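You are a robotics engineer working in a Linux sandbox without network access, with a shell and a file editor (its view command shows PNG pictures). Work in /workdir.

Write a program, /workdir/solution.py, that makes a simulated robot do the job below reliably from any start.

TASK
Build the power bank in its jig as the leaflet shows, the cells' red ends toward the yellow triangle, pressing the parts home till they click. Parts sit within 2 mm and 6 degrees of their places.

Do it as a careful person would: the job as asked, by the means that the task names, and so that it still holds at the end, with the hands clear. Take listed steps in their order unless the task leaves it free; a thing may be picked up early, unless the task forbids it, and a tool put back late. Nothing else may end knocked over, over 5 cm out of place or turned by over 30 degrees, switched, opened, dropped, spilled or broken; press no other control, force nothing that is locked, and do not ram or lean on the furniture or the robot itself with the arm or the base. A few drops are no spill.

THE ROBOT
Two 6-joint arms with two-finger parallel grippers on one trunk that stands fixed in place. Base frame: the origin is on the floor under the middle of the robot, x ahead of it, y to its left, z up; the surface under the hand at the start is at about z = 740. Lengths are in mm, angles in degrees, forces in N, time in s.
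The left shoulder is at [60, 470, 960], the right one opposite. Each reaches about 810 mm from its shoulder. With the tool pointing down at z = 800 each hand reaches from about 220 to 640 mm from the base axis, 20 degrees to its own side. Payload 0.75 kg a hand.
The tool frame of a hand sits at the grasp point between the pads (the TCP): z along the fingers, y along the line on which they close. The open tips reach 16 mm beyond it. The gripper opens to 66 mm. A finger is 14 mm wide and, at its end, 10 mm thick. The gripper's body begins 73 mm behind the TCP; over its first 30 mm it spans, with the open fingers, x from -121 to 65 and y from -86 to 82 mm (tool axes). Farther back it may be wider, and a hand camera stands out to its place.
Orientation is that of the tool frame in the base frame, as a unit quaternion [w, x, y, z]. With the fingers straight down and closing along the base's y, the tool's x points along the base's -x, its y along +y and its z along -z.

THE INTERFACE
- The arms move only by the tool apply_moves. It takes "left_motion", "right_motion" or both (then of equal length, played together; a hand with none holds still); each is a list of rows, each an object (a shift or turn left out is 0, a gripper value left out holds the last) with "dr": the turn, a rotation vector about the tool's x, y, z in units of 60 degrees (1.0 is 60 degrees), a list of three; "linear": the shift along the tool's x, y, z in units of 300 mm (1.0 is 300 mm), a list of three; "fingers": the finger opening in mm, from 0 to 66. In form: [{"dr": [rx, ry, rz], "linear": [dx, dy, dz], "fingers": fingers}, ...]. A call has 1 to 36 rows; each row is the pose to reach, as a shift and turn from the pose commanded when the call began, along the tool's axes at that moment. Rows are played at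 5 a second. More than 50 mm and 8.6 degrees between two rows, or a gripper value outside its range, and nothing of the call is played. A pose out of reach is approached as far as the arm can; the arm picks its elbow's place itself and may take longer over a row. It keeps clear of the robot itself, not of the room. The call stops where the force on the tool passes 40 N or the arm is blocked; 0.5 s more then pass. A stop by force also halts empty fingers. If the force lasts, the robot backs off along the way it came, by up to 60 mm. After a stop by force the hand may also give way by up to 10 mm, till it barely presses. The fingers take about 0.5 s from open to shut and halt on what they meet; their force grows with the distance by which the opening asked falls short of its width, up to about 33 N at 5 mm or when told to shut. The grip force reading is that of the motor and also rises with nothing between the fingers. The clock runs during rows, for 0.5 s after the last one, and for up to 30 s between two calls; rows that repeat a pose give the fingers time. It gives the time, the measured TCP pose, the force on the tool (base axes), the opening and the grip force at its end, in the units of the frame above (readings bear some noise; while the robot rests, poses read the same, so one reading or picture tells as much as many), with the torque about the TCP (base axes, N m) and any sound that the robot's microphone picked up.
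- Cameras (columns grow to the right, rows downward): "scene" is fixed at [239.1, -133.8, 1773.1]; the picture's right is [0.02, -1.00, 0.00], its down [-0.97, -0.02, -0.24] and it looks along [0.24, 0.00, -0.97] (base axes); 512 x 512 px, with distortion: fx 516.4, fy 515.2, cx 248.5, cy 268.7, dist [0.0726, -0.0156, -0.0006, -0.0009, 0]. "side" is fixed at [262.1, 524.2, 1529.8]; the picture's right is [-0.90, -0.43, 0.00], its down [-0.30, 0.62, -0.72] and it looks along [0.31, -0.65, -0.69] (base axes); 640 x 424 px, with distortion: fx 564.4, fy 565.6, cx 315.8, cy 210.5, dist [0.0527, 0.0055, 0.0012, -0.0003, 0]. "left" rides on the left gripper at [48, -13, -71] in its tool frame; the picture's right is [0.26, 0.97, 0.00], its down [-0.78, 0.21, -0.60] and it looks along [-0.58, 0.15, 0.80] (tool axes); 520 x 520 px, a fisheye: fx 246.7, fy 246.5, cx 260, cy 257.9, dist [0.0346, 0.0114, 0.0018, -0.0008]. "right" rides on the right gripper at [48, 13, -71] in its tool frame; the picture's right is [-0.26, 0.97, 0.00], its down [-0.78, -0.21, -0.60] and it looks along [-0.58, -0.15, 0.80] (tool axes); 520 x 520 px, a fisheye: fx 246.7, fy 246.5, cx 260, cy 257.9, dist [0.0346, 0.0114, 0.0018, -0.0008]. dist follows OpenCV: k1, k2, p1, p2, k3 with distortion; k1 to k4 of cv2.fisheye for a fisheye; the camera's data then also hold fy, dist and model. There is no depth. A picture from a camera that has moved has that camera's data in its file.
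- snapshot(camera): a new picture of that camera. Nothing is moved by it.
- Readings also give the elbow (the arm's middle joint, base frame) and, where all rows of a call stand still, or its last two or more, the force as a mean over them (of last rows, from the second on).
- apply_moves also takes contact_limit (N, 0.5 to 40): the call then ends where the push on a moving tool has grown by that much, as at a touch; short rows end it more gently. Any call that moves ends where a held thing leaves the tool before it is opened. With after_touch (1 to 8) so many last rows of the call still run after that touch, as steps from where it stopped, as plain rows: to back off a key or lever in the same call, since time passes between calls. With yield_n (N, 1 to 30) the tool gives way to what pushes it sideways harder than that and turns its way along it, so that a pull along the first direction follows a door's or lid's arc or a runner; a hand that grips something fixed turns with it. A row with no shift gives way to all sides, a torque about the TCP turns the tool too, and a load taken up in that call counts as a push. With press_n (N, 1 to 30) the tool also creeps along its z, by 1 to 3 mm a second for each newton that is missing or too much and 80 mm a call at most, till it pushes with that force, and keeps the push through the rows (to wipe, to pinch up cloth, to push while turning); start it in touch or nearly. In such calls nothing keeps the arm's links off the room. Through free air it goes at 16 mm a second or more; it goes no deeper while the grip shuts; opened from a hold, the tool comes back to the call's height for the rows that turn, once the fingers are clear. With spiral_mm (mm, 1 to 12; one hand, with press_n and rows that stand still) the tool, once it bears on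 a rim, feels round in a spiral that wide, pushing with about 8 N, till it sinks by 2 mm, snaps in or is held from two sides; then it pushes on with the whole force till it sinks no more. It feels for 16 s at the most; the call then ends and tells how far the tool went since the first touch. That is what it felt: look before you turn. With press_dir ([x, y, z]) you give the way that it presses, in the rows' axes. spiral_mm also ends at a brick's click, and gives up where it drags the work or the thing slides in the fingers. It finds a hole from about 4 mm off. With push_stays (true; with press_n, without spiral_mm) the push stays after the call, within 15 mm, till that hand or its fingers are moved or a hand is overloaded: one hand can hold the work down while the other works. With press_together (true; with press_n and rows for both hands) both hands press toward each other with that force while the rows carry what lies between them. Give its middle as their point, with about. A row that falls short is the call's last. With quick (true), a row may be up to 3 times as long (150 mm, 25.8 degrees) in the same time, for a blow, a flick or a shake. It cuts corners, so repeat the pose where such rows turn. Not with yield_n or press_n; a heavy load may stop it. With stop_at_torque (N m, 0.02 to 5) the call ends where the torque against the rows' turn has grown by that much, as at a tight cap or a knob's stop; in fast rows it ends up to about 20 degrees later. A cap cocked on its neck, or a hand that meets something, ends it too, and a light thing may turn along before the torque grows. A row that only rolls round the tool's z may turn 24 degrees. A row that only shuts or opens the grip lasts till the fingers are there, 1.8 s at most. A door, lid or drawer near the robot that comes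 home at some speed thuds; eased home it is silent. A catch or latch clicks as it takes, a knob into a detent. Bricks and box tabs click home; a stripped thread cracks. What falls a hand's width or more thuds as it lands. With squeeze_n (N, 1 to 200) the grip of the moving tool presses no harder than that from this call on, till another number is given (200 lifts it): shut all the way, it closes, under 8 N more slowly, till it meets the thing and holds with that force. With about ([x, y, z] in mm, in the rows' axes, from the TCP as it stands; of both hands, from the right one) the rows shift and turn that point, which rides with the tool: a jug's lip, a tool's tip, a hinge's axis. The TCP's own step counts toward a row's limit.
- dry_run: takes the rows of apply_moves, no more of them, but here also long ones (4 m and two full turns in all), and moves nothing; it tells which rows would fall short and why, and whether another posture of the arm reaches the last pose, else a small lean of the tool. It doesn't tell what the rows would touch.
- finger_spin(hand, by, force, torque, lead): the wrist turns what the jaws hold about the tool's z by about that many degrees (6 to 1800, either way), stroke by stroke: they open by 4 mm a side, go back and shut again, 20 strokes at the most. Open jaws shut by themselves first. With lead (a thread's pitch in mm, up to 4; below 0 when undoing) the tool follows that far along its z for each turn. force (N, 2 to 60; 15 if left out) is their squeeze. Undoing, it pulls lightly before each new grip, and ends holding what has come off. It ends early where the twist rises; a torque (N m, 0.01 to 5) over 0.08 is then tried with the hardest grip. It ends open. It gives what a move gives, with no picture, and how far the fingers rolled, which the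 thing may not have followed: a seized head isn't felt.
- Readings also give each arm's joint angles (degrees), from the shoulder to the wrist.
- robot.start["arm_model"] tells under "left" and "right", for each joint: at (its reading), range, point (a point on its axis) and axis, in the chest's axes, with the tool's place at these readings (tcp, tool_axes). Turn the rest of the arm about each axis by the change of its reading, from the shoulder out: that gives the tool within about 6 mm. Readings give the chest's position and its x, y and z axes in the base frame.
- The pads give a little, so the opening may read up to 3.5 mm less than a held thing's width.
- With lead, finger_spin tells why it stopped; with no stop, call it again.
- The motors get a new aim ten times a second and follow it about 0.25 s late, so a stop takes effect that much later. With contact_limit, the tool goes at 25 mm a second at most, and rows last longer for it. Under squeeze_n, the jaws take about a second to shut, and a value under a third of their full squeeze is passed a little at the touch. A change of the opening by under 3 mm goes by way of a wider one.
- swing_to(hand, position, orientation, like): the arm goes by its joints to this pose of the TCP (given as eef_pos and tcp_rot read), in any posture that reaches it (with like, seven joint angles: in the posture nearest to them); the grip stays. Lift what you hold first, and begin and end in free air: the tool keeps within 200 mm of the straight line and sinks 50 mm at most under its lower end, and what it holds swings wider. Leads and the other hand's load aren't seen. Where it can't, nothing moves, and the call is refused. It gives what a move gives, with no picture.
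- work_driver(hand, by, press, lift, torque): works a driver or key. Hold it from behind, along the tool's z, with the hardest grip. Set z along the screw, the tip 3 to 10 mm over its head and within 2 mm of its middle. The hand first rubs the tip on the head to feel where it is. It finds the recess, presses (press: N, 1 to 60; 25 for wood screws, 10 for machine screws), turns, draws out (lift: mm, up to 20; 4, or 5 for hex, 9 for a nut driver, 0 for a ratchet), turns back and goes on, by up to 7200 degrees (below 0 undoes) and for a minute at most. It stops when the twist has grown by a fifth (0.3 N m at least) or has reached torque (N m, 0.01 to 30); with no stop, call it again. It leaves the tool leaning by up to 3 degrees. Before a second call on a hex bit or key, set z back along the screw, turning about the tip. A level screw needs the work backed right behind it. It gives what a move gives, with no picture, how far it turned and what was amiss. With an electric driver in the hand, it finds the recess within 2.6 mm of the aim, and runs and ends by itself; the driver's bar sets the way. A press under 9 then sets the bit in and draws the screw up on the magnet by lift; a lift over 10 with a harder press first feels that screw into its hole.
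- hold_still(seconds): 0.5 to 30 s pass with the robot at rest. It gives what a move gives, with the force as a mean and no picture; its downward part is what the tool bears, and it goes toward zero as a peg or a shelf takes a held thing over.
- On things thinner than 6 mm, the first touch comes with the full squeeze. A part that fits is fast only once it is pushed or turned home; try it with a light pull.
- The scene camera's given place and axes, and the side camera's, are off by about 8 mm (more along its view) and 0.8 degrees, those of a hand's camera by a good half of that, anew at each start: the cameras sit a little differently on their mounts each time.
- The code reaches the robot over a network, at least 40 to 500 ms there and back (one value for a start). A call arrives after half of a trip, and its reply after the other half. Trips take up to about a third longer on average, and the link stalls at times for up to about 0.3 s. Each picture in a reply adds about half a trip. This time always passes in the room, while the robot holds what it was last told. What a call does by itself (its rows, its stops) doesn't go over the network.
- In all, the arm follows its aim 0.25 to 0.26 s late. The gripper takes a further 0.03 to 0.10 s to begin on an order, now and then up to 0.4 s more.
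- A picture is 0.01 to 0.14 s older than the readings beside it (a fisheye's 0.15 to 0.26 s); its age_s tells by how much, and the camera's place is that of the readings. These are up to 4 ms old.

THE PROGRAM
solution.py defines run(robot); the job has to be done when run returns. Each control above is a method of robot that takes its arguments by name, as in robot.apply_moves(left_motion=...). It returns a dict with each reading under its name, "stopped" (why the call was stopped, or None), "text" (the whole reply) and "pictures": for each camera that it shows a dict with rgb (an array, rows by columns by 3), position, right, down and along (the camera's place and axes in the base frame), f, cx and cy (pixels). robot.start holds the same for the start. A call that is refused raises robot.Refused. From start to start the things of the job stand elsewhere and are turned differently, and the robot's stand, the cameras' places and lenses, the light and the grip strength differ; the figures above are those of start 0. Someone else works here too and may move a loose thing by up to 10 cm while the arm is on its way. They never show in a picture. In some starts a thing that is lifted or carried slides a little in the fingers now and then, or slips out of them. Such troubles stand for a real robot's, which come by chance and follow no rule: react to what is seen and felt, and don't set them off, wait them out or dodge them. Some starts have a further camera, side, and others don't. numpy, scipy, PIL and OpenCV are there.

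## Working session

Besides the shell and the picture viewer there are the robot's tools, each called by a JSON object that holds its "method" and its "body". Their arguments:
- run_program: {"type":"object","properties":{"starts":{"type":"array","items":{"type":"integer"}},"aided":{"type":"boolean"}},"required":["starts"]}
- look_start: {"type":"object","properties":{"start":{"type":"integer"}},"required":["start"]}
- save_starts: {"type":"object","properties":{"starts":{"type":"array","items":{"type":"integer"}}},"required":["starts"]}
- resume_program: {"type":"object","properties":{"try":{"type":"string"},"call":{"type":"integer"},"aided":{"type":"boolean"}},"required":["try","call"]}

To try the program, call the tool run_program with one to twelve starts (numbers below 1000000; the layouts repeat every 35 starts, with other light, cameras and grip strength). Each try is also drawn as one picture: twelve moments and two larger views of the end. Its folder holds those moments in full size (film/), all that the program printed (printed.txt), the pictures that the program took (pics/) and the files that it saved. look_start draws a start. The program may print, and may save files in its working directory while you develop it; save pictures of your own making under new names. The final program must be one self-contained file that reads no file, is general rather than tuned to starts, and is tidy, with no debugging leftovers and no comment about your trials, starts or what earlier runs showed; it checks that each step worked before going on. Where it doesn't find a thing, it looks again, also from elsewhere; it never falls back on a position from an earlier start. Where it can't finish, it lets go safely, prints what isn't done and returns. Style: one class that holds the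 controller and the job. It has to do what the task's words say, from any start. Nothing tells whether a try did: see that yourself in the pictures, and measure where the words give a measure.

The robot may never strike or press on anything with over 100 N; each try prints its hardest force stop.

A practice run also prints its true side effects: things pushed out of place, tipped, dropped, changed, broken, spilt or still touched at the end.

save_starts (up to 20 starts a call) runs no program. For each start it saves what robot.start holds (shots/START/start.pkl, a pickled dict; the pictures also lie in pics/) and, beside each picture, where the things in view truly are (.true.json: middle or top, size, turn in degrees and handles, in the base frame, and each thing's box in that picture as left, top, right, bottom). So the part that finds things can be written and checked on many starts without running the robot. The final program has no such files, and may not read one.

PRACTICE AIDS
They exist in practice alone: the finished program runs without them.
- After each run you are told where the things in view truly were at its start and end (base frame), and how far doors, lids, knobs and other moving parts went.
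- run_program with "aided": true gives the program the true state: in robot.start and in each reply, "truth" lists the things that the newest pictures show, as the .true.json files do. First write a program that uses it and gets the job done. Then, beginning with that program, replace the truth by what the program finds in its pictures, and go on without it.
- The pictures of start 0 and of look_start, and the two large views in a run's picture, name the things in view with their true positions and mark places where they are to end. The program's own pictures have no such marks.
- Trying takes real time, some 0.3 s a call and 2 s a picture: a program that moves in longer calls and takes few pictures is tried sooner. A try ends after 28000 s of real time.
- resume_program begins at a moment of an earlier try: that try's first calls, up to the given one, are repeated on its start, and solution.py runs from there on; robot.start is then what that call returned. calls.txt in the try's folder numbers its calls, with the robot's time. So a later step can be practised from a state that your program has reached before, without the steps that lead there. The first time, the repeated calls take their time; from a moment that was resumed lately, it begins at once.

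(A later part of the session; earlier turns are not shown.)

{"method": "run_program", "body": {"starts": [70,73,74,78,79,80,82,84,85,86,87,90]}}

```text
start 70: the program ran to its end; ended at 2659 s after 882 calls; force stops 0; side effects: none; picture: runs/042_start70/film.png
truly, at the start (base frame, mm): lower shell middle [378.0, -57.0, 760.0], turned -90.0 degrees; upper shell middle [378.0, -137.0, 759.0], turned -90.0 degrees; lithium cell middle [308.0, -341.0, 749.0], turned 39.0 degrees; lithium cell middle [622.0, -338.0, 749.0], turned 160.0 degrees; lithium cell middle [438.0, -325.0, 749.0], turned -89.0 degrees; lithium cell middle [367.0, -254.0, 754.0], turned 131.0 degrees; charge board middle [530.0, -57.0, 755.0], turned -90.0 degrees; charge indicator middle [530.0, -115.0, 758.0], turned -90.0 degrees; power button middle [608.0, -111.0, 747.0], turned -110.0 degrees; indicator window middle [530.0, -205.0, 755.0], turned -90.0 degrees; port panel middle [526.0, -345.0, 749.0], turned -34.0 degrees; torch panel middle [571.0, -211.0, 754.0], turned -177.0 degrees; power bank jig middle [415.0, 50.0, 753.0], turned -90.0 degrees; power bank parts board middle [430.0, -165.0, 751.0], turned -90.0 degrees; replacement screen middle [355.0, -433.0, 754.0], turned -90.0 degrees; pressure plate middle [515.0, -433.0, 757.0], turned -90.0 degrees
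truly, at the end (base frame, mm): lower shell middle [414.0, 49.0, 767.0], turned -91.0 degrees; upper shell middle [414.0, 49.0, 777.0], turned -90.0 degrees; lithium cell middle [391.0, 38.0, 771.0], turned -90.0 degrees; lithium cell middle [391.0, 60.0, 771.0], turned -91.0 degrees; lithium cell middle [460.0, 60.0, 771.0], turned -90.0 degrees; lithium cell middle [460.0, 37.0, 772.0], turned -89.0 degrees; charge board middle [345.0, 50.0, 771.0], turned -91.0 degrees; charge indicator middle [345.0, 57.0, 775.0], turned -91.0 degrees; power button middle [345.0, 38.0, 777.0], turned -41.0 degrees; indicator window middle [345.0, 57.0, 784.0], turned -90.0 degrees; port panel middle [329.0, 50.0, 771.0], turned -90.0 degrees; torch panel middle [499.0, 48.0, 771.0], turned -89.0 degrees; bed pad middle [355.0, -617.0, 755.0], turned -90.0 degrees; purple phone middle [355.0, -525.0, 757.0], turned -90.0 degrees; phone board middle [435.0, -525.0, 746.0], turned -90.0 degrees; folded blue t-shirt middle [455.0, 646.0, 769.0], turned -89.0 degrees
The power bank is built.

start 73: the program ran to its end; ended at 2206 s after 730 calls; force stops 0; side effects: none; picture: runs/042_start73/film.png
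truly, at the start (base frame, mm): lower shell middle [328.0, -7.0, 760.0], turned -90.0 degrees; upper shell middle [328.0, -87.0, 759.0], turned -90.0 degrees; lithium cell middle [427.0, -185.0, 754.0], turned 159.0 degrees; lithium cell middle [323.0, -169.0, 754.0], turned -67.0 degrees; lithium cell middle [417.0, -311.0, 749.0], turned 38.0 degrees; lithium cell middle [556.0, -3.0, 752.0], turned -60.0 degrees; charge board middle [480.0, -7.0, 755.0], turned -90.0 degrees; charge indicator middle [480.0, -65.0, 758.0], turned -90.0 degrees; power button middle [366.0, -297.0, 747.0], turned -50.0 degrees; indicator window middle [480.0, -155.0, 755.0], turned -90.0 degrees; port panel middle [621.0, -206.0, 749.0], turned 65.0 degrees; torch panel middle [612.0, -315.0, 749.0], turned -172.0 degrees; power bank parts board middle [380.0, -115.0, 751.0], turned -90.0 degrees; power bank jig middle [365.0, 100.0, 753.0], turned -90.0 degrees; replacement screen middle [305.0, -383.0, 754.0], turned -90.0 degrees; pressure plate middle [465.0, -383.0, 757.0], turned -90.0 degrees
truly, at the end (base frame, mm): lower shell middle [365.0, 100.0, 767.0], turned -90.0 degrees; upper shell middle [365.0, 100.0, 777.0], turned -90.0 degrees; lithium cell middle [342.0, 112.0, 771.0], turned -90.0 degrees; lithium cell middle [410.0, 111.0, 771.0], turned -90.0 degrees; lithium cell middle [342.0, 89.0, 771.0], turned -90.0 degrees; lithium cell middle [410.0, 89.0, 771.0], turned -90.0 degrees; charge board middle [295.0, 100.0, 771.0], turned -89.0 degrees; charge indicator middle [295.0, 107.0, 775.0], turned -90.0 degrees; power button middle [296.0, 88.0, 777.0], turned -57.0 degrees; indicator window middle [295.0, 107.0, 784.0], turned -90.0 degrees; torch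 panel middle [450.0, 100.0, 771.0], turned -90.0 degrees; bed pad middle [305.0, -567.0, 755.0], turned -90.0 degrees; purple phone middle [305.0, -475.0, 757.0], turned -90.0 degrees; folded blue t-shirt middle [405.0, 696.0, 769.0], turned -89.0 degrees; end stop middle [430.0, -569.0, 760.0], turned -90.0 degrees; folded blue t-shirt middle [411.0, 688.0, 749.0], turned -91.0 degrees
The power bank is built.

start 74: the program ran to its end; ended at 2016 s after 784 calls; force stops 0; side effects: none; picture: runs/042_start74/film.png
truly, at the start (base frame, mm): lower shell middle [428.0, -57.0, 760.0], turned -90.0 degrees; upper shell middle [428.0, -137.0, 759.0], turned -90.0 degrees; lithium cell middle [513.0, -322.0, 752.0], turned -177.0 degrees; lithium cell middle [703.0, -230.0, 749.0], turned -165.0 degrees; lithium cell middle [582.0, -334.0, 752.0], turned 8.0 degrees; lithium cell middle [455.0, -321.0, 752.0], turned -14.0 degrees; charge board middle [580.0, -57.0, 755.0], turned -90.0 degrees; charge indicator middle [580.0, -115.0, 758.0], turned -90.0 degrees; power button middle [566.0, -277.0, 752.0], turned 73.0 degrees; indicator window middle [580.0, -205.0, 755.0], turned -90.0 degrees; port panel middle [380.0, -326.0, 749.0], turned -5.0 degrees; torch panel middle [642.0, -256.0, 746.0], turned 40.0 degrees; power bank jig middle [465.0, 50.0, 753.0], turned -90.0 degrees; replacement screen middle [405.0, -433.0, 754.0], turned -90.0 degrees; power bank parts board middle [480.0, -165.0, 751.0], turned -90.0 degrees; pressure plate middle [565.0, -433.0, 757.0], turned -90.0 degrees
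truly, at the end (base frame, mm): lower shell middle [465.0, 50.0, 767.0], turned -90.0 degrees; upper shell middle [465.0, 50.0, 777.0], turned -90.0 degrees; lithium cell middle [510.0, 61.0, 771.0], turned -89.0 degrees; lithium cell middle [510.0, 39.0, 771.0], turned -90.0 degrees; lithium cell middle [442.0, 39.0, 771.0], turned -89.0 degrees; lithium cell middle [442.0, 61.0, 771.0], turned -90.0 degrees; charge board middle [396.0, 50.0, 771.0], turned -90.0 degrees; charge indicator middle [396.0, 57.0, 775.0], turned -90.0 degrees; power button middle [396.0, 38.0, 777.0], turned -18.0 degrees; indicator window middle [396.0, 57.0, 784.0], turned -90.0 degrees; port panel middle [380.0, 50.0, 771.0], turned -90.0 degrees; torch panel middle [550.0, 50.0, 771.0], turned -90.0 degrees; bed pad middle [405.0, -617.0, 755.0], turned -90.0 degrees; purple phone middle [405.0, -525.0, 757.0], turned -90.0 degrees; replacement screen middle [405.0, -433.0, 754.0], turned -90.0 degrees; phone board middle [485.0, -525.0, 746.0], turned -90.0 degrees
The power bank is built.

start 78: the program ran to its end; ended at 1965 s after 736 calls; force stops 0; side effects: none; picture: runs/042_start78/film.png
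truly, at the start (base frame, mm): lower shell middle [328.0, 93.0, 760.0], turned -90.0 degrees; upper shell middle [328.0, 13.0, 759.0], turned -90.0 degrees; lithium cell middle [602.0, -175.0, 749.0], turned -15.0 degrees; lithium cell middle [412.0, -220.0, 749.0], turned 116.0 degrees; lithium cell middle [307.0, -152.0, 754.0], turned -83.0 degrees; lithium cell middle [479.0, -179.0, 752.0], turned -23.0 degrees; charge board middle [480.0, 93.0, 755.0], turned -90.0 degrees; charge indicator middle [480.0, 35.0, 758.0], turned -90.0 degrees; power button middle [518.0, 51.0, 752.0], turned -104.0 degrees; indicator window middle [480.0, -55.0, 755.0], turned -90.0 degrees; port panel middle [560.0, -187.0, 749.0], turned 110.0 degrees; torch panel middle [251.0, -47.0, 754.0], turned 24.0 degrees; power bank jig middle [365.0, 200.0, 753.0], turned -90.0 degrees; replacement screen middle [305.0, -283.0, 754.0], turned -90.0 degrees; power bank leaflet middle [742.0, 155.0, 873.0], turned -84.0 degrees; power bank parts board middle [380.0, -15.0, 751.0], turned -90.0 degrees
truly, at the end (base frame, mm): lower shell middle [365.0, 200.0, 767.0], turned -90.0 degrees; upper shell middle [365.0, 200.0, 777.0], turned -90.0 degrees; lithium cell middle [411.0, 189.0, 772.0], turned -89.0 degrees; lithium cell middle [342.0, 212.0, 771.0], turned -90.0 degrees; lithium cell middle [411.0, 212.0, 771.0], turned -90.0 degrees; lithium cell middle [342.0, 189.0, 771.0], turned -89.0 degrees; charge board middle [296.0, 200.0, 771.0], turned -90.0 degrees; charge indicator middle [296.0, 207.0, 775.0], turned -90.0 degrees; power button middle [296.0, 188.0, 777.0], turned 44.0 degrees; indicator window middle [296.0, 207.0, 784.0], turned -89.0 degrees; port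 panel middle [280.0, 200.0, 771.0], turned -90.0 degrees; torch panel middle [450.0, 200.0, 771.0], turned -90.0 degrees; clamp bar middle [301.0, -692.0, 758.0], turned -90.0 degrees; bed pad middle [305.0, -467.0, 755.0], turned -90.0 degrees; clamp bar middle [301.0, -748.0, 758.0], turned -90.0 degrees; thumb nut middle [419.0, -692.0, 752.0], turned -90.0 degrees
The power bank is built.

start 79: the program ran to its end; ended at 2932 s after 1004 calls; force stops 0; side effects: none; picture: runs/042_start79/film.png
truly, at the start (base frame, mm): lower shell middle [328.0, 93.0, 760.0], turned -90.0 degrees; upper shell middle [328.0, 13.0, 759.0], turned -90.0 degrees; lithium cell middle [297.0, -234.0, 749.0], turned -90.0 degrees; lithium cell middle [439.0, -186.0, 749.0], turned -96.0 degrees; lithium cell middle [602.0, 28.0, 749.0], turned -129.0 degrees; lithium cell middle [653.0, -119.0, 749.0], turned -47.0 degrees; charge board middle [480.0, 93.0, 755.0], turned -90.0 degrees; charge indicator middle [480.0, 35.0, 758.0], turned -90.0 degrees; power button middle [541.0, -74.0, 747.0], turned 60.0 degrees; indicator window middle [480.0, -55.0, 755.0], turned -90.0 degrees; port panel middle [597.0, -106.0, 749.0], turned 70.0 degrees; torch panel middle [624.0, -231.0, 749.0], turned -175.0 degrees; power bank jig middle [365.0, 200.0, 753.0], turned -90.0 degrees; power bank parts board middle [380.0, -15.0, 751.0], turned -90.0 degrees; replacement screen middle [305.0, -283.0, 754.0], turned -90.0 degrees; pressure plate middle [465.0, -283.0, 757.0], turned -90.0 degrees
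truly, at the end (base frame, mm): lower shell middle [364.0, 203.0, 767.0], turned -91.0 degrees; upper shell middle [364.0, 203.0, 777.0], turned -91.0 degrees; lithium cell middle [410.0, 213.0, 771.0], turned 89.0 degrees; lithium cell middle [342.0, 214.0, 771.0], turned -91.0 degrees; lithium cell middle [410.0, 191.0, 771.0], turned -91.0 degrees; lithium cell middle [341.0, 192.0, 772.0], turned -90.0 degrees; charge board middle [295.0, 205.0, 770.0], turned -91.0 degrees; charge indicator middle [295.0, 212.0, 774.0], turned -92.0 degrees; power button middle [295.0, 193.0, 777.0], turned -49.0 degrees; indicator window middle [295.0, 211.0, 784.0], turned -91.0 degrees; port panel middle [279.0, 205.0, 771.0], turned -91.0 degrees; torch panel middle [449.0, 201.0, 771.0], turned -91.0 degrees; clamp bar middle [301.0, -692.0, 758.0], turned -90.0 degrees; bed pad middle [305.0, -467.0, 755.0], turned -90.0 degrees; clamp bar middle [301.0, -748.0, 758.0], turned -90.0 degrees; thumb nut middle [419.0, -692.0, 752.0], turned -90.0 degrees
Not built in: a part that has popped out of its catch, a part that has popped out of its catch.

start 80: the program ran to its end; ended at 2304 s after 813 calls; force stops 2, the hardest at 40 N; side effects: none; picture: runs/042_start80/film.png
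truly, at the start (base frame, mm): lower shell middle [328.0, -7.0, 760.0], turned -90.0 degrees; upper shell middle [328.0, -87.0, 759.0], turned -90.0 degrees; lithium cell middle [560.0, -104.0, 752.0], turned -86.0 degrees; lithium cell middle [274.0, -221.0, 754.0], turned -90.0 degrees; lithium cell middle [538.0, -159.0, 753.0], turned 123.0 degrees; lithium cell middle [578.0, 52.0, 749.0], turned -127.0 degrees; charge board middle [480.0, -7.0, 755.0], turned -90.0 degrees; charge indicator middle [480.0, -65.0, 758.0], turned -90.0 degrees; power button middle [233.0, -147.0, 752.0], turned -15.0 degrees; indicator window middle [480.0, -155.0, 755.0], turned -90.0 degrees; port panel middle [552.0, -267.0, 749.0], turned 92.0 degrees; torch panel middle [441.0, -285.0, 749.0], turned -150.0 degrees; power bank jig middle [365.0, 100.0, 753.0], turned -90.0 degrees; power bank parts board middle [380.0, -115.0, 751.0], turned -90.0 degrees; replacement screen middle [305.0, -383.0, 754.0], turned -90.0 degrees; pressure plate middle [465.0, -383.0, 757.0], turned -90.0 degrees
truly, at the end (base frame, mm): lower shell middle [365.0, 100.0, 767.0], turned -90.0 degrees; upper shell middle [365.0, 100.0, 777.0], turned -90.0 degrees; lithium cell middle [342.0, 88.0, 771.0], turned -89.0 degrees; lithium cell middle [342.0, 111.0, 771.0], turned -90.0 degrees; lithium cell middle [411.0, 111.0, 771.0], turned -89.0 degrees; lithium cell middle [411.0, 89.0, 771.0], turned -89.0 degrees; charge board middle [296.0, 99.0, 771.0], turned -90.0 degrees; charge indicator middle [296.0, 106.0, 775.0], turned -90.0 degrees; power button middle [296.0, 87.0, 777.0], turned -123.0 degrees; indicator window middle [296.0, 106.0, 784.0], turned -90.0 degrees; port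 panel middle [280.0, 99.0, 771.0], turned -90.0 degrees; torch panel middle [450.0, 100.0, 771.0], turned -90.0 degrees; bed pad middle [305.0, -567.0, 755.0], turned -90.0 degrees; folded blue t-shirt middle [405.0, 696.0, 769.0], turned -89.0 degrees; end stop middle [430.0, -569.0, 760.0], turned -90.0 degrees; purple phone middle [305.0, -475.0, 757.0], turned -90.0 degrees
The power bank is built.

start 82: the program ran to its end; ended at 1827 s after 730 calls; force stops 0; side effects: none; picture: runs/042_start82/film.png
truly, at the start (base frame, mm): lower shell middle [328.0, 93.0, 760.0], turned -90.0 degrees; upper shell middle [328.0, 13.0, 759.0], turned -90.0 degrees; lithium cell middle [274.0, -61.0, 754.0], turned -90.0 degrees; lithium cell middle [263.0, -164.0, 753.0], turned 135.0 degrees; lithium cell middle [598.0, -56.0, 749.0], turned 150.0 degrees; lithium cell middle [600.0, -178.0, 749.0], turned 63.0 degrees; charge board middle [480.0, 93.0, 755.0], turned -90.0 degrees; charge indicator middle [480.0, 35.0, 758.0], turned -90.0 degrees; power button middle [427.0, -215.0, 747.0], turned 104.0 degrees; indicator window middle [480.0, -55.0, 755.0], turned -90.0 degrees; port panel middle [474.0, -161.0, 753.0], turned -101.0 degrees; torch panel middle [295.0, -100.0, 754.0], turned -34.0 degrees; power bank jig middle [365.0, 200.0, 753.0], turned -90.0 degrees; replacement screen middle [305.0, -283.0, 754.0], turned -90.0 degrees; power bank parts board middle [380.0, -15.0, 751.0], turned -90.0 degrees; pressure plate middle [465.0, -283.0, 757.0], turned -90.0 degrees
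truly, at the end (base frame, mm): lower shell middle [365.0, 200.0, 767.0], turned -90.0 degrees; upper shell middle [365.0, 200.0, 777.0], turned -90.0 degrees; lithium cell middle [410.0, 212.0, 771.0], turned -90.0 degrees; lithium cell middle [342.0, 212.0, 771.0], turned -90.0 degrees; lithium cell middle [410.0, 189.0, 772.0], turned -89.0 degrees; lithium cell middle [342.0, 189.0, 771.0], turned -90.0 degrees; charge board middle [296.0, 200.0, 771.0], turned -89.0 degrees; charge indicator middle [296.0, 207.0, 775.0], turned -90.0 degrees; power button middle [296.0, 188.0, 777.0], turned 171.0 degrees; indicator window middle [296.0, 207.0, 784.0], turned -87.0 degrees; port panel middle [280.0, 200.0, 771.0], turned -90.0 degrees; torch panel middle [450.0, 200.0, 771.0], turned -90.0 degrees; clamp bar middle [301.0, -692.0, 758.0], turned -90.0 degrees; bed pad middle [305.0, -467.0, 755.0], turned -90.0 degrees; clamp bar middle [301.0, -748.0, 758.0], turned -90.0 degrees; thumb nut middle [419.0, -692.0, 752.0], turned -90.0 degrees
The power bank is built.

start 84: the program ran to its end; ended at 1972 s after 790 calls; force stops 0; side effects: none; picture: runs/042_start84/film.png
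truly, at the start (base frame, mm): lower shell middle [328.0, 93.0, 760.0], turned -90.0 degrees; upper shell middle [328.0, 13.0, 759.0], turned -90.0 degrees; lithium cell middle [274.0, -61.0, 754.0], turned -90.0 degrees; lithium cell middle [613.0, -158.0, 749.0], turned 18.0 degrees; lithium cell middle [516.0, 10.0, 754.0], turned -1.0 degrees; lithium cell middle [403.0, -161.0, 753.0], turned -15.0 degrees; charge board middle [480.0, 93.0, 755.0], turned -90.0 degrees; charge indicator middle [480.0, 35.0, 758.0], turned -90.0 degrees; power button middle [580.0, 18.0, 747.0], turned -176.0 degrees; indicator window middle [480.0, -55.0, 755.0], turned -90.0 degrees; port panel middle [549.0, -140.0, 752.0], turned -19.0 degrees; torch panel middle [287.0, -167.0, 752.0], turned 64.0 degrees; power bank jig middle [365.0, 200.0, 753.0], turned -90.0 degrees; power bank parts board middle [380.0, -15.0, 751.0], turned -90.0 degrees; replacement screen middle [305.0, -283.0, 754.0], turned -90.0 degrees; pressure plate middle [465.0, -283.0, 757.0], turned -90.0 degrees
truly, at the end (base frame, mm): lower shell middle [364.0, 200.0, 767.0], turned -90.0 degrees; upper shell middle [364.0, 200.0, 777.0], turned -90.0 degrees; lithium cell middle [341.0, 211.0, 771.0], turned -90.0 degrees; lithium cell middle [410.0, 189.0, 771.0], turned -91.0 degrees; lithium cell middle [341.0, 189.0, 772.0], turned -89.0 degrees; lithium cell middle [410.0, 211.0, 772.0], turned -90.0 degrees; charge board middle [295.0, 201.0, 770.0], turned -90.0 degrees; charge indicator middle [295.0, 208.0, 774.0], turned -90.0 degrees; power button middle [295.0, 189.0, 777.0], turned 138.0 degrees; indicator window middle [295.0, 207.0, 784.0], turned -90.0 degrees; port panel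 middle [279.0, 200.0, 771.0], turned -90.0 degrees; torch panel middle [449.0, 200.0, 771.0], turned -90.0 degrees; clamp bar middle [301.0, -692.0, 758.0], turned -90.0 degrees; bed pad middle [305.0, -467.0, 755.0], turned -90.0 degrees; clamp bar middle [301.0, -748.0, 758.0], turned -90.0 degrees; thumb nut middle [419.0, -692.0, 752.0], turned -90.0 degrees
Not built in: a part that has popped out of its catch.

start 85: the program ran to its end; ended at 1717 s after 641 calls; force stops 0; side effects: none; picture: runs/042_start85/film.png
truly, at the start (base frame, mm): lower shell middle [328.0, -57.0, 760.0], turned -90.0 degrees; upper shell middle [328.0, -137.0, 759.0], turned -90.0 degrees; lithium cell middle [523.0, -225.0, 754.0], turned -164.0 degrees; lithium cell middle [425.0, -231.0, 754.0], turned -90.0 degrees; lithium cell middle [640.0, -284.0, 749.0], turned 172.0 degrees; lithium cell middle [393.0, -319.0, 753.0], turned 163.0 degrees; charge board middle [480.0, -57.0, 755.0], turned -90.0 degrees; charge indicator middle [480.0, -115.0, 758.0], turned -90.0 degrees; power button middle [640.0, -188.0, 747.0], turned 145.0 degrees; indicator window middle [480.0, -205.0, 755.0], turned -90.0 degrees; port panel middle [566.0, -53.0, 749.0], turned -52.0 degrees; torch panel middle [286.0, -356.0, 749.0], turned -127.0 degrees; power bank parts board middle [380.0, -165.0, 751.0], turned -90.0 degrees; replacement screen middle [305.0, -433.0, 754.0], turned -90.0 degrees; power bank jig middle [365.0, 50.0, 753.0], turned -90.0 degrees; pressure plate middle [465.0, -433.0, 757.0], turned -90.0 degrees
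truly, at the end (base frame, mm): lower shell middle [364.0, 50.0, 767.0], turned -90.0 degrees; upper shell middle [364.0, 50.0, 777.0], turned -90.0 degrees; lithium cell middle [410.0, 61.0, 771.0], turned -89.0 degrees; lithium cell middle [341.0, 61.0, 771.0], turned -90.0 degrees; lithium cell middle [410.0, 39.0, 771.0], turned -89.0 degrees; lithium cell middle [341.0, 39.0, 772.0], turned -90.0 degrees; charge board middle [295.0, 50.0, 771.0], turned -89.0 degrees; charge indicator middle [295.0, 57.0, 775.0], turned -91.0 degrees; power button middle [295.0, 38.0, 777.0], turned -157.0 degrees; indicator window middle [295.0, 57.0, 784.0], turned -91.0 degrees; port panel middle [279.0, 50.0, 771.0], turned -90.0 degrees; torch panel middle [449.0, 50.0, 771.0], turned -90.0 degrees; bed pad middle [305.0, -617.0, 755.0], turned -90.0 degrees; purple phone middle [305.0, -525.0, 757.0], turned -90.0 degrees; end stop middle [430.0, -619.0, 760.0], turned -90.0 degrees; phone board middle [385.0, -525.0, 746.0], turned -90.0 degrees
The power bank is built.

start 86: the program ran to its end; ended at 1908 s after 726 calls; force stops 0; side effects: none; picture: runs/042_start86/film.png
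truly, at the start (base frame, mm): lower shell middle [315.0, 90.0, 760.0], turned -91.0 degrees; upper shell middle [313.0, 10.0, 759.0], turned -91.0 degrees; lithium cell middle [258.0, -63.0, 754.0], turned -91.0 degrees; lithium cell middle [422.0, -199.0, 749.0], turned 107.0 degrees; lithium cell middle [609.0, -109.0, 749.0], turned -155.0 degrees; lithium cell middle [243.0, -123.0, 755.0], turned 94.0 degrees; charge board middle [467.0, 87.0, 755.0], turned -91.0 degrees; charge indicator middle [466.0, 29.0, 758.0], turned -91.0 degrees; power button middle [532.0, -186.0, 747.0], turned -134.0 degrees; indicator window middle [464.0, -60.0, 755.0], turned -91.0 degrees; port panel middle [541.0, -42.0, 749.0], turned -113.0 degrees; torch panel middle [421.0, -49.0, 754.0], turned 149.0 degrees; power bank jig middle [365.0, 200.0, 753.0], turned -90.0 degrees; power bank parts board middle [365.0, -19.0, 751.0], turned -91.0 degrees; replacement screen middle [305.0, -283.0, 754.0], turned -90.0 degrees; pressure plate middle [465.0, -283.0, 757.0], turned -90.0 degrees
truly, at the end (base frame, mm): lower shell middle [364.0, 200.0, 767.0], turned -90.0 degrees; upper shell middle [364.0, 200.0, 777.0], turned -90.0 degrees; lithium cell middle [409.0, 211.0, 771.0], turned -90.0 degrees; lithium cell middle [341.0, 211.0, 771.0], turned -89.0 degrees; lithium cell middle [409.0, 189.0, 772.0], turned -89.0 degrees; lithium cell middle [341.0, 189.0, 771.0], turned -89.0 degrees; charge board middle [295.0, 200.0, 771.0], turned -90.0 degrees; charge indicator middle [295.0, 207.0, 775.0], turned -92.0 degrees; power button middle [295.0, 188.0, 777.0], turned 176.0 degrees; indicator window middle [295.0, 207.0, 784.0], turned -89.0 degrees; port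 panel middle [279.0, 200.0, 771.0], turned -90.0 degrees; torch panel middle [449.0, 200.0, 771.0], turned -89.0 degrees; clamp bar middle [301.0, -692.0, 758.0], turned -90.0 degrees; bed pad middle [305.0, -467.0, 755.0], turned -90.0 degrees; clamp bar middle [301.0, -748.0, 758.0], turned -90.0 degrees; thumb nut middle [419.0, -692.0, 752.0], turned -90.0 degrees
The power bank is built.

start 87: the program ran to its end; ended at 3786 s after 1416 calls; force stops 0; side effects: none; picture: runs/042_start87/film.png
truly, at the start (base frame, mm): lower shell middle [378.0, -107.0, 760.0], turned -90.0 degrees; upper shell middle [378.0, -187.0, 759.0], turned -90.0 degrees; lithium cell middle [356.0, -254.0, 754.0], turned 169.0 degrees; lithium cell middle [320.0, -225.0, 754.0], turned -102.0 degrees; lithium cell middle [645.0, -396.0, 749.0], turned -128.0 degrees; lithium cell middle [422.0, -321.0, 754.0], turned -90.0 degrees; charge board middle [530.0, -107.0, 755.0], turned -90.0 degrees; charge indicator middle [530.0, -165.0, 758.0], turned -90.0 degrees; power button middle [529.0, -406.0, 747.0], turned -167.0 degrees; indicator window middle [530.0, -255.0, 755.0], turned -90.0 degrees; port panel middle [361.0, -411.0, 749.0], turned -165.0 degrees; torch panel middle [451.0, -369.0, 752.0], turned 107.0 degrees; power bank parts board middle [430.0, -215.0, 751.0], turned -90.0 degrees; power bank jig middle [415.0, 0.0, 753.0], turned -90.0 degrees; replacement screen middle [355.0, -483.0, 754.0], turned -90.0 degrees; pressure plate middle [515.0, -483.0, 757.0], turned -90.0 degrees
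truly, at the end (base frame, mm): lower shell middle [414.0, 0.0, 767.0], turned -90.0 degrees; upper shell middle [414.0, 0.0, 777.0], turned -90.0 degrees; lithium cell middle [459.0, 11.0, 771.0], turned 89.0 degrees; lithium cell middle [459.0, -12.0, 771.0], turned -91.0 degrees; lithium cell middle [391.0, -11.0, 771.0], turned -91.0 degrees; lithium cell middle [391.0, 11.0, 771.0], turned -91.0 degrees; charge board middle [344.0, 0.0, 771.0], turned -90.0 degrees; charge indicator middle [344.0, 7.0, 775.0], turned -90.0 degrees; power button middle [344.0, -12.0, 777.0], turned -153.0 degrees; indicator window middle [530.0, -255.0, 755.0], turned -90.0 degrees; port panel middle [329.0, 0.0, 771.0], turned -90.0 degrees; torch panel middle [499.0, -1.0, 771.0], turned -90.0 degrees; purple phone middle [355.0, -575.0, 757.0], turned -90.0 degrees; bed pad middle [355.0, -667.0, 755.0], turned -90.0 degrees; replacement screen middle [355.0, -483.0, 754.0], turned -90.0 degrees; phone board middle [435.0, -575.0, 746.0], turned -90.0 degrees
Stopped: the upper shell is not built in: the upper shell does not go in.
Not built in: upper shell, window.

start 90: the program ran to its end; ended at 6863 s after 2201 calls; force stops 1, the hardest at 51 N; side effects: none; picture: runs/042_start90/film.png
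truly, at the start (base frame, mm): lower shell middle [346.0, 89.0, 760.0], turned -90.0 degrees; upper shell middle [328.0, 13.0, 759.0], turned -90.0 degrees; lithium cell middle [269.0, -199.0, 749.0], turned 72.0 degrees; lithium cell middle [340.0, -193.0, 749.0], turned 0.0 degrees; lithium cell middle [548.0, 148.0, 749.0], turned 80.0 degrees; lithium cell middle [310.0, -89.0, 754.0], turned -19.0 degrees; charge board middle [480.0, 93.0, 755.0], turned -90.0 degrees; charge indicator middle [480.0, 35.0, 758.0], turned -90.0 degrees; power button middle [518.0, -111.0, 752.0], turned -38.0 degrees; indicator window middle [480.0, -55.0, 755.0], turned -90.0 degrees; port panel middle [443.0, -185.0, 749.0], turned -34.0 degrees; torch panel middle [687.0, -170.0, 749.0], turned 20.0 degrees; power bank jig middle [365.0, 200.0, 753.0], turned -90.0 degrees; power bank parts board middle [380.0, -15.0, 751.0], turned -90.0 degrees; replacement screen middle [305.0, -283.0, 754.0], turned -90.0 degrees; pressure plate middle [465.0, -283.0, 757.0], turned -90.0 degrees
truly, at the end (base frame, mm): lower shell middle [365.0, 200.0, 767.0], turned -90.0 degrees; upper shell middle [365.0, 200.0, 777.0], turned -90.0 degrees; lithium cell middle [342.0, 189.0, 771.0], turned -89.0 degrees; lithium cell middle [410.0, 211.0, 771.0], turned -90.0 degrees; lithium cell middle [410.0, 189.0, 771.0], turned -89.0 degrees; lithium cell middle [342.0, 211.0, 771.0], turned 90.0 degrees; charge board middle [295.0, 201.0, 770.0], turned -90.0 degrees; charge indicator middle [295.0, 208.0, 774.0], turned -90.0 degrees; power button middle [295.0, 189.0, 777.0], turned -123.0 degrees; indicator window middle [295.0, 207.0, 784.0], turned -89.0 degrees; port panel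 middle [280.0, 200.0, 771.0], turned -90.0 degrees; torch panel middle [450.0, 200.0, 771.0], turned -90.0 degrees; clamp bar middle [301.0, -692.0, 758.0], turned -90.0 degrees; bed pad middle [305.0, -467.0, 755.0], turned -90.0 degrees; clamp bar middle [301.0, -748.0, 758.0], turned -90.0 degrees; thumb nut middle [419.0, -692.0, 752.0], turned -90.0 degrees
Not built in: a part that has popped out of its catch.
```

```bash
cd /workdir; ls runs/042_start79 | head; head -c 1500 runs/042_start79/calls.txt; echo; for s in 70 73 74 78 79 80 82 84 85 86 87 90; do echo "== $s"; grep -nE "snap|pop" runs/042_start$s/calls.txt | grep -v snapshot | cut -c1-60 | head -0;  done; grep -c . runs/042_start79/calls.txt
```

```text
calls.txt
film
film.png
pics
printed.txt
solution.py
1 1.0 s swing_to
2 2.1 s swing_to
3 7.0 s apply_moves
4 8.7 s apply_moves
5 13.6 s apply_moves
6 16.8 s apply_moves
7 17.2 s snapshot
8 29.4 s apply_moves
9 31.6 s apply_moves
10 32.0 s snapshot
11 36.6 s apply_moves
12 37.0 s snapshot
13 41.9 s apply_moves
14 42.2 s snapshot
15 47.4 s apply_moves
16 52.2 s apply_moves
17 54.3 s apply_moves
18 54.7 s snapshot
19 59.7 s apply_moves
20 60.8 s apply_moves
21 61.1 s snapshot
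22 64.1 s apply_moves
23 64.4 s snapshot
24 76.0 s apply_moves
25 78.0 s apply_moves
26 82.9 s apply_moves
27 86.0 s apply_moves
28 86.3 s snapshot
29 91.0 s apply_moves
30 91.4 s snapshot
31 96.4 s apply_moves
32 97.7 s apply_moves
33 98.0 s snapshot
34 103.2 s apply_moves
35 108.0 s apply_moves
36 110.9 s apply_moves
37 111.2 s snapshot
38 116.3 s apply_moves
39 117.6 s apply_moves
40 117.9 s snapshot
41 121.2 s apply_moves
42 121.6 s snapshot
43 133.0 s apply_moves
44 135.4 s apply_moves
45 135.8 s snapshot
46 137.0 s snapshot
47 142.4 s apply_moves
48 145.4 s apply_moves
49 145.8 s snapshot
50 151.2 s apply_moves
51 155.1 s apply_moves
52 155.4 s snapshot
53 164.9 s apply_moves
54 165.2 s snapshot
55 170.5 s apply_moves
56 174.4 s apply_moves
57 174.7 s snapshot
58 187.5 s apply_moves
59 190.9 s apply_moves
60 196.0 s apply_moves
61 198.1 s apply_moves
62 198.4 s snapshot
63 203.7 s apply_moves
64 207.6 s apply_moves
65 207.9 s snapshot
66 218.1 s apply_moves
67 222.9 s apply_moves
68 223.3 s snapshot
69 228.5 s apply_moves
70 232.7 s apply_moves
71 233.1
== 70
== 73
== 74
== 78
== 79
== 80
== 82
== 84
== 85
== 86
== 87
== 90
1004
```

```bash
cd /workdir; for f in runs/0{38,39,40,41}_start*/log.txt; do if grep -q "\] .*pop" $f; then echo "== $f"; grep -nE -B2 "\] .*pop" $f | cut -c1-130 | head -14; grep -E "MEND| lift " $f | cut -c1-60 | tr '\n' ';' | cut -c1-400; echo; fi; done 2>&1 | head -150; ls runs/042_start84/pics | wc -l; ls runs/042_start84/pics | tail -5; cat runs/042_start84/pics/$(ls runs/042_start84/pics | grep json | tail -1) | head -c 600
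```

```text
== runs/038_start11/log.txt
327- 679  1933   held 0.87 404 gap 47.3 [-0.   -0.03 -0.03 -0.05  0.04 -0.01]  (364.1 202.1 791.8 h0.5 up1.00) TRUE(364 203 792 h0
328- 679  1933   asm 0.61 232 jig [-0.43  0.51  0.1  -0.37  0.   -0.12] shell in jig [-0.44  0.63  0.1 ]
329:      [682]  pop, pop
--
384- 777  2208   push left 3.3333333333333335 [-0.66  0.55  3.7 ] [-1.3  0.2 10. ]
385- 778  2210   push left 6.666666666666667 [-0.43  0.82  3.51] [ 1.6 -1.4 12.2]
386:      [779]  pop, pop
--
408- 814  2312   push left 16.666666666666668 [-1.57 -0.1   3.05] [ 1.3 -3.9 22.1]
409- 815  2315  pressed port panel 3.1 clicked TRUE(280 201 771 h0 t0)
410:      [817]  pop, pop
--
412-      [820]  snap
413- 820  2329   push left 3.3333333333333335 [ 0.74 -0.44  3.59] [-0.9  0.4  6.7]
 709  2007 MEND 2; 717  2038 MENDED given_up 0; 806  2285 MEND 2; 821  2331  lift button; 833  2359  lift indicator; 835  2362  lift port panel; 837  2365  lift torch panel; 860  2417  lift button; 872  2443  lift indicator; 874  2446  lift port panel; 876  2449  lift torch panel; 878  2452 MENDED given_up 3;

== runs/038_start13/log.txt
168- 350  1025   held 0.79 263 gap 19.4 [ 0.08  0.03 -0.2  -0.04 -0.18  0.04]  (295.3 54.1 783.5 h-1.0 up1.00) TRUE(295 57 783 h0 
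169- 350  1025   asm 0.63 896 jig [-0.17  0.31  1.09  0.4   0.2  -0.03] shell in jig [-0.37 -0.04 -0.2 ]
170:      [352]  snap, pop
 355  1039 MEND 1; 355  1039  lift indicator; 382  1113  lift indicator; 404  1168 MENDED given_up 1;

== runs/038_start6/log.txt
343- 690  1898   push left 10.0 [-0.72  0.58  2.95] [ 4.2 -6.3 16.1]
344- 691  1900   push left 13.333333333333334 [-0.76  0.62  2.82] [ 5.3 -7.6 18.6]
345:      [692]  pop
--
391- 760  2072   settle 1 [-0.38 -0.28  0.1 ]
392- 762  2076   push left 3.3333333333333335 [ 0.11 -0.94  3.88] [-0.6 -2.8 10.7]
393:      [763]  pop
 716  1965 MEND 1; 738  2023  lift button; 752  2058  lift indicator; 754  2060  lift port panel; 756  2063  lift torch panel; 779  2114  lift button; 792  2143  lift indicator; 794  2145  lift port panel; 796  2147  lift torch panel; 798  2150 MENDED given_up 2;

== runs/038_start7/log.txt
235- 489  1303   push left 3.75 [-0.06 -0.13  0.73] [-2.2  4.6  8.4]
236- 490  1305   push left 7.5 [-0.21 -0.04  0.53] [ 1.5 -4.4 12.5]
237:      [491]  pop
--
360- 701  1859   held 0.81 469 gap 47.3 [ 0.02  0.01 -0.09  0.21  0.01 -0.1 ]  (359.9 100.9 791.6 h-0.1 up1.00) TRUE(364 100 792 h
361- 701  1859   asm 0.48 380 jig [-0.3   0.26  0.72 -0.19  0.3  -0.29] shell in jig [-0.15  0.   -0.21]
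362:      [704]  pop
--
394- 753  1984   held 0.85 283 gap 47.3 [-0.06 -0.   -0.06  0.17 -0.    0.01]  (359.4 102.1 791.3 h0.1 up1.00) TRUE(364 101 791 h0
395- 753  1984   asm 0.00 0 jig [-0.22  0.32 -0.24  0.06 -0.04 -0.09] shell in jig [-0.15  0.   -0.21]
396:      [756]  pop
--
443-      [823]  snap
444- 823  2145   settle 1 [ 0.72 -0.75  4.05]
 492  1309 MEND 1; 492  1309  lift button; 531  1406  lift indicator; 533  1408  lift button; 566  1483  lift indicator; 568  1486 MENDED given_up 1; 714  1888 MEND 1; 740  1960 MENDED given_up 1; 770  2024 MEND 1; 792  2082  lift button; 805  2110  lift indicator; 807  2113  lift port panel; 809  2115  lift torch panel; 825  2150  lift button; 840  2185  lift indicator; 842  2187  lift port panel

== runs/039_start16/log.txt
329- 663  1858   asm 0.70 288 jig [-0.48 -0.06  0.03 -0.36 -0.31 -0.07] shell in jig [-0.14  0.57  0.09]
330- 663  1858   caught [ 0.36 -0.33  6.27 -0.16  3.11 -0.22] 11.1 low 2.0 nudge -0.5 [0.1 0.1 6.2]
331:      [664]  pop
 676  1887 MEND 1; 692  1930 MENDED given_up 0;

== runs/039_start20/log.txt
326- 640  1741   held (0.86) 0.86 398 gap 47.2 [ 0.02 -0.01 -0.08 -0.04  0.07 -0.02]  (365.6 199.5 793.4 h0.1 up1.00) TRUE(365 200
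327- 640  1741   asm 0.63 281 jig [ 0.01  0.35 -0.15 -0.33 -0.1  -0.07] shell in jig [-0.24  0.31  0.14]
328:      [643]  pop
 666  1810 MEND 1; 686  1865 MENDED given_up 0;

== runs/039_start28/log.txt
328- 645  1824 RECOVER the upper shell does not go in
329- 647  1826  plan upper shell right w47.8 g0.0 take - leave 8.1 lean 24 rise 0.4 SEAT 0.2s
330:      [648]  pop
--
336- 655  1841   asm 0.50 122 jig [-0.46  0.36  0.03  0.04  0.02 -0.03] shell in jig [-0.25  0.34  0.04]
337- 655  1841   in [-0.46 -0.88  4.37 -0.28  0.75 -0.01] 5.6 low 2.0 nudge -0.5 [4.1 9.3 3. ]
338:      [656]  pop
 672  1885 MEND 2; 685  1931 MENDED given_up 0;

== runs/041_start25/log.txt
426- 903  2418   held (0.90) 0.90 126 gap 47.3 [ 0.01 -0.   -0.01  0.01 -0.02 -0.  ]  (363.1 201.4 792.0 h0.4 up1.00)  #182
427- 903  2418   asm 0.00 0 jig [ 0.08  0.46  0.31  0.02 -0.09 -0.01] shell in jig [0.38 0.02 0.05]
428:      [906]  pop
 929  2494 MEND 1; 948  2547 MENDED given_up 0;

== runs/041_start5/log.txt
341- 704  1899   push left 6.5 [ 0.47  0.52 -0.75] [ 4.4 -3.8  9.5]
342- 704  1899   release (300.1 188.5 775.9 h90.1 up1.00) seat (299.6 188.1 776.7 h0.3 up1.00) gap 7.9 [ 4.4 -3.8  9.5]
343:      [705]  pop
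--
640-1379  3729   push left 6.666666666666667 [-1.05  2.01 -2.74] [-1.1  0.8 12.7]
641-1380  3731   push left 10.0 [-0.7   1.55 -3.02] [ 5.1 -5.3 18.6]
642:      [1381]  pop
--
919-2205  6229   held (0.52) 0.52 61 gap 16.1 [-0.62  0.1  -0.19  0.02  0.85  0.29]  (302.1 206.4 798.3 h-0.3 up1.00)  #384
920-2205  6229   asm 0.63 1149 jig [ 0.9   0.92 -0.02  0.43  0.47 -0.35] shell in jig [0.29 0.1  0.12]
921:      [2208]  pop, snap
 707  1905 MEND 1; 714  1920 MENDED given_up 0;1430  3890 MEND 1;1440  3915 MENDED given_up 2;

336
828_left.png
830_left.json
830_left.png
839_left.json
839_left.png
{"position": [278.9, 248.6, 899.5], "right": [0.9595, 0.2817, -0.0084], "down": [0.23, -0.7656, 0.6007], "along": [0.1628, -0.5783, -0.7994], "f": 246.7, "cx": 260.0, "cy": 257.9, "fy": 246.5, "dist": [0.0346, 0.0114, 0.0018, -0.0008], "model": "fisheye", "age_s": 0.17}
```

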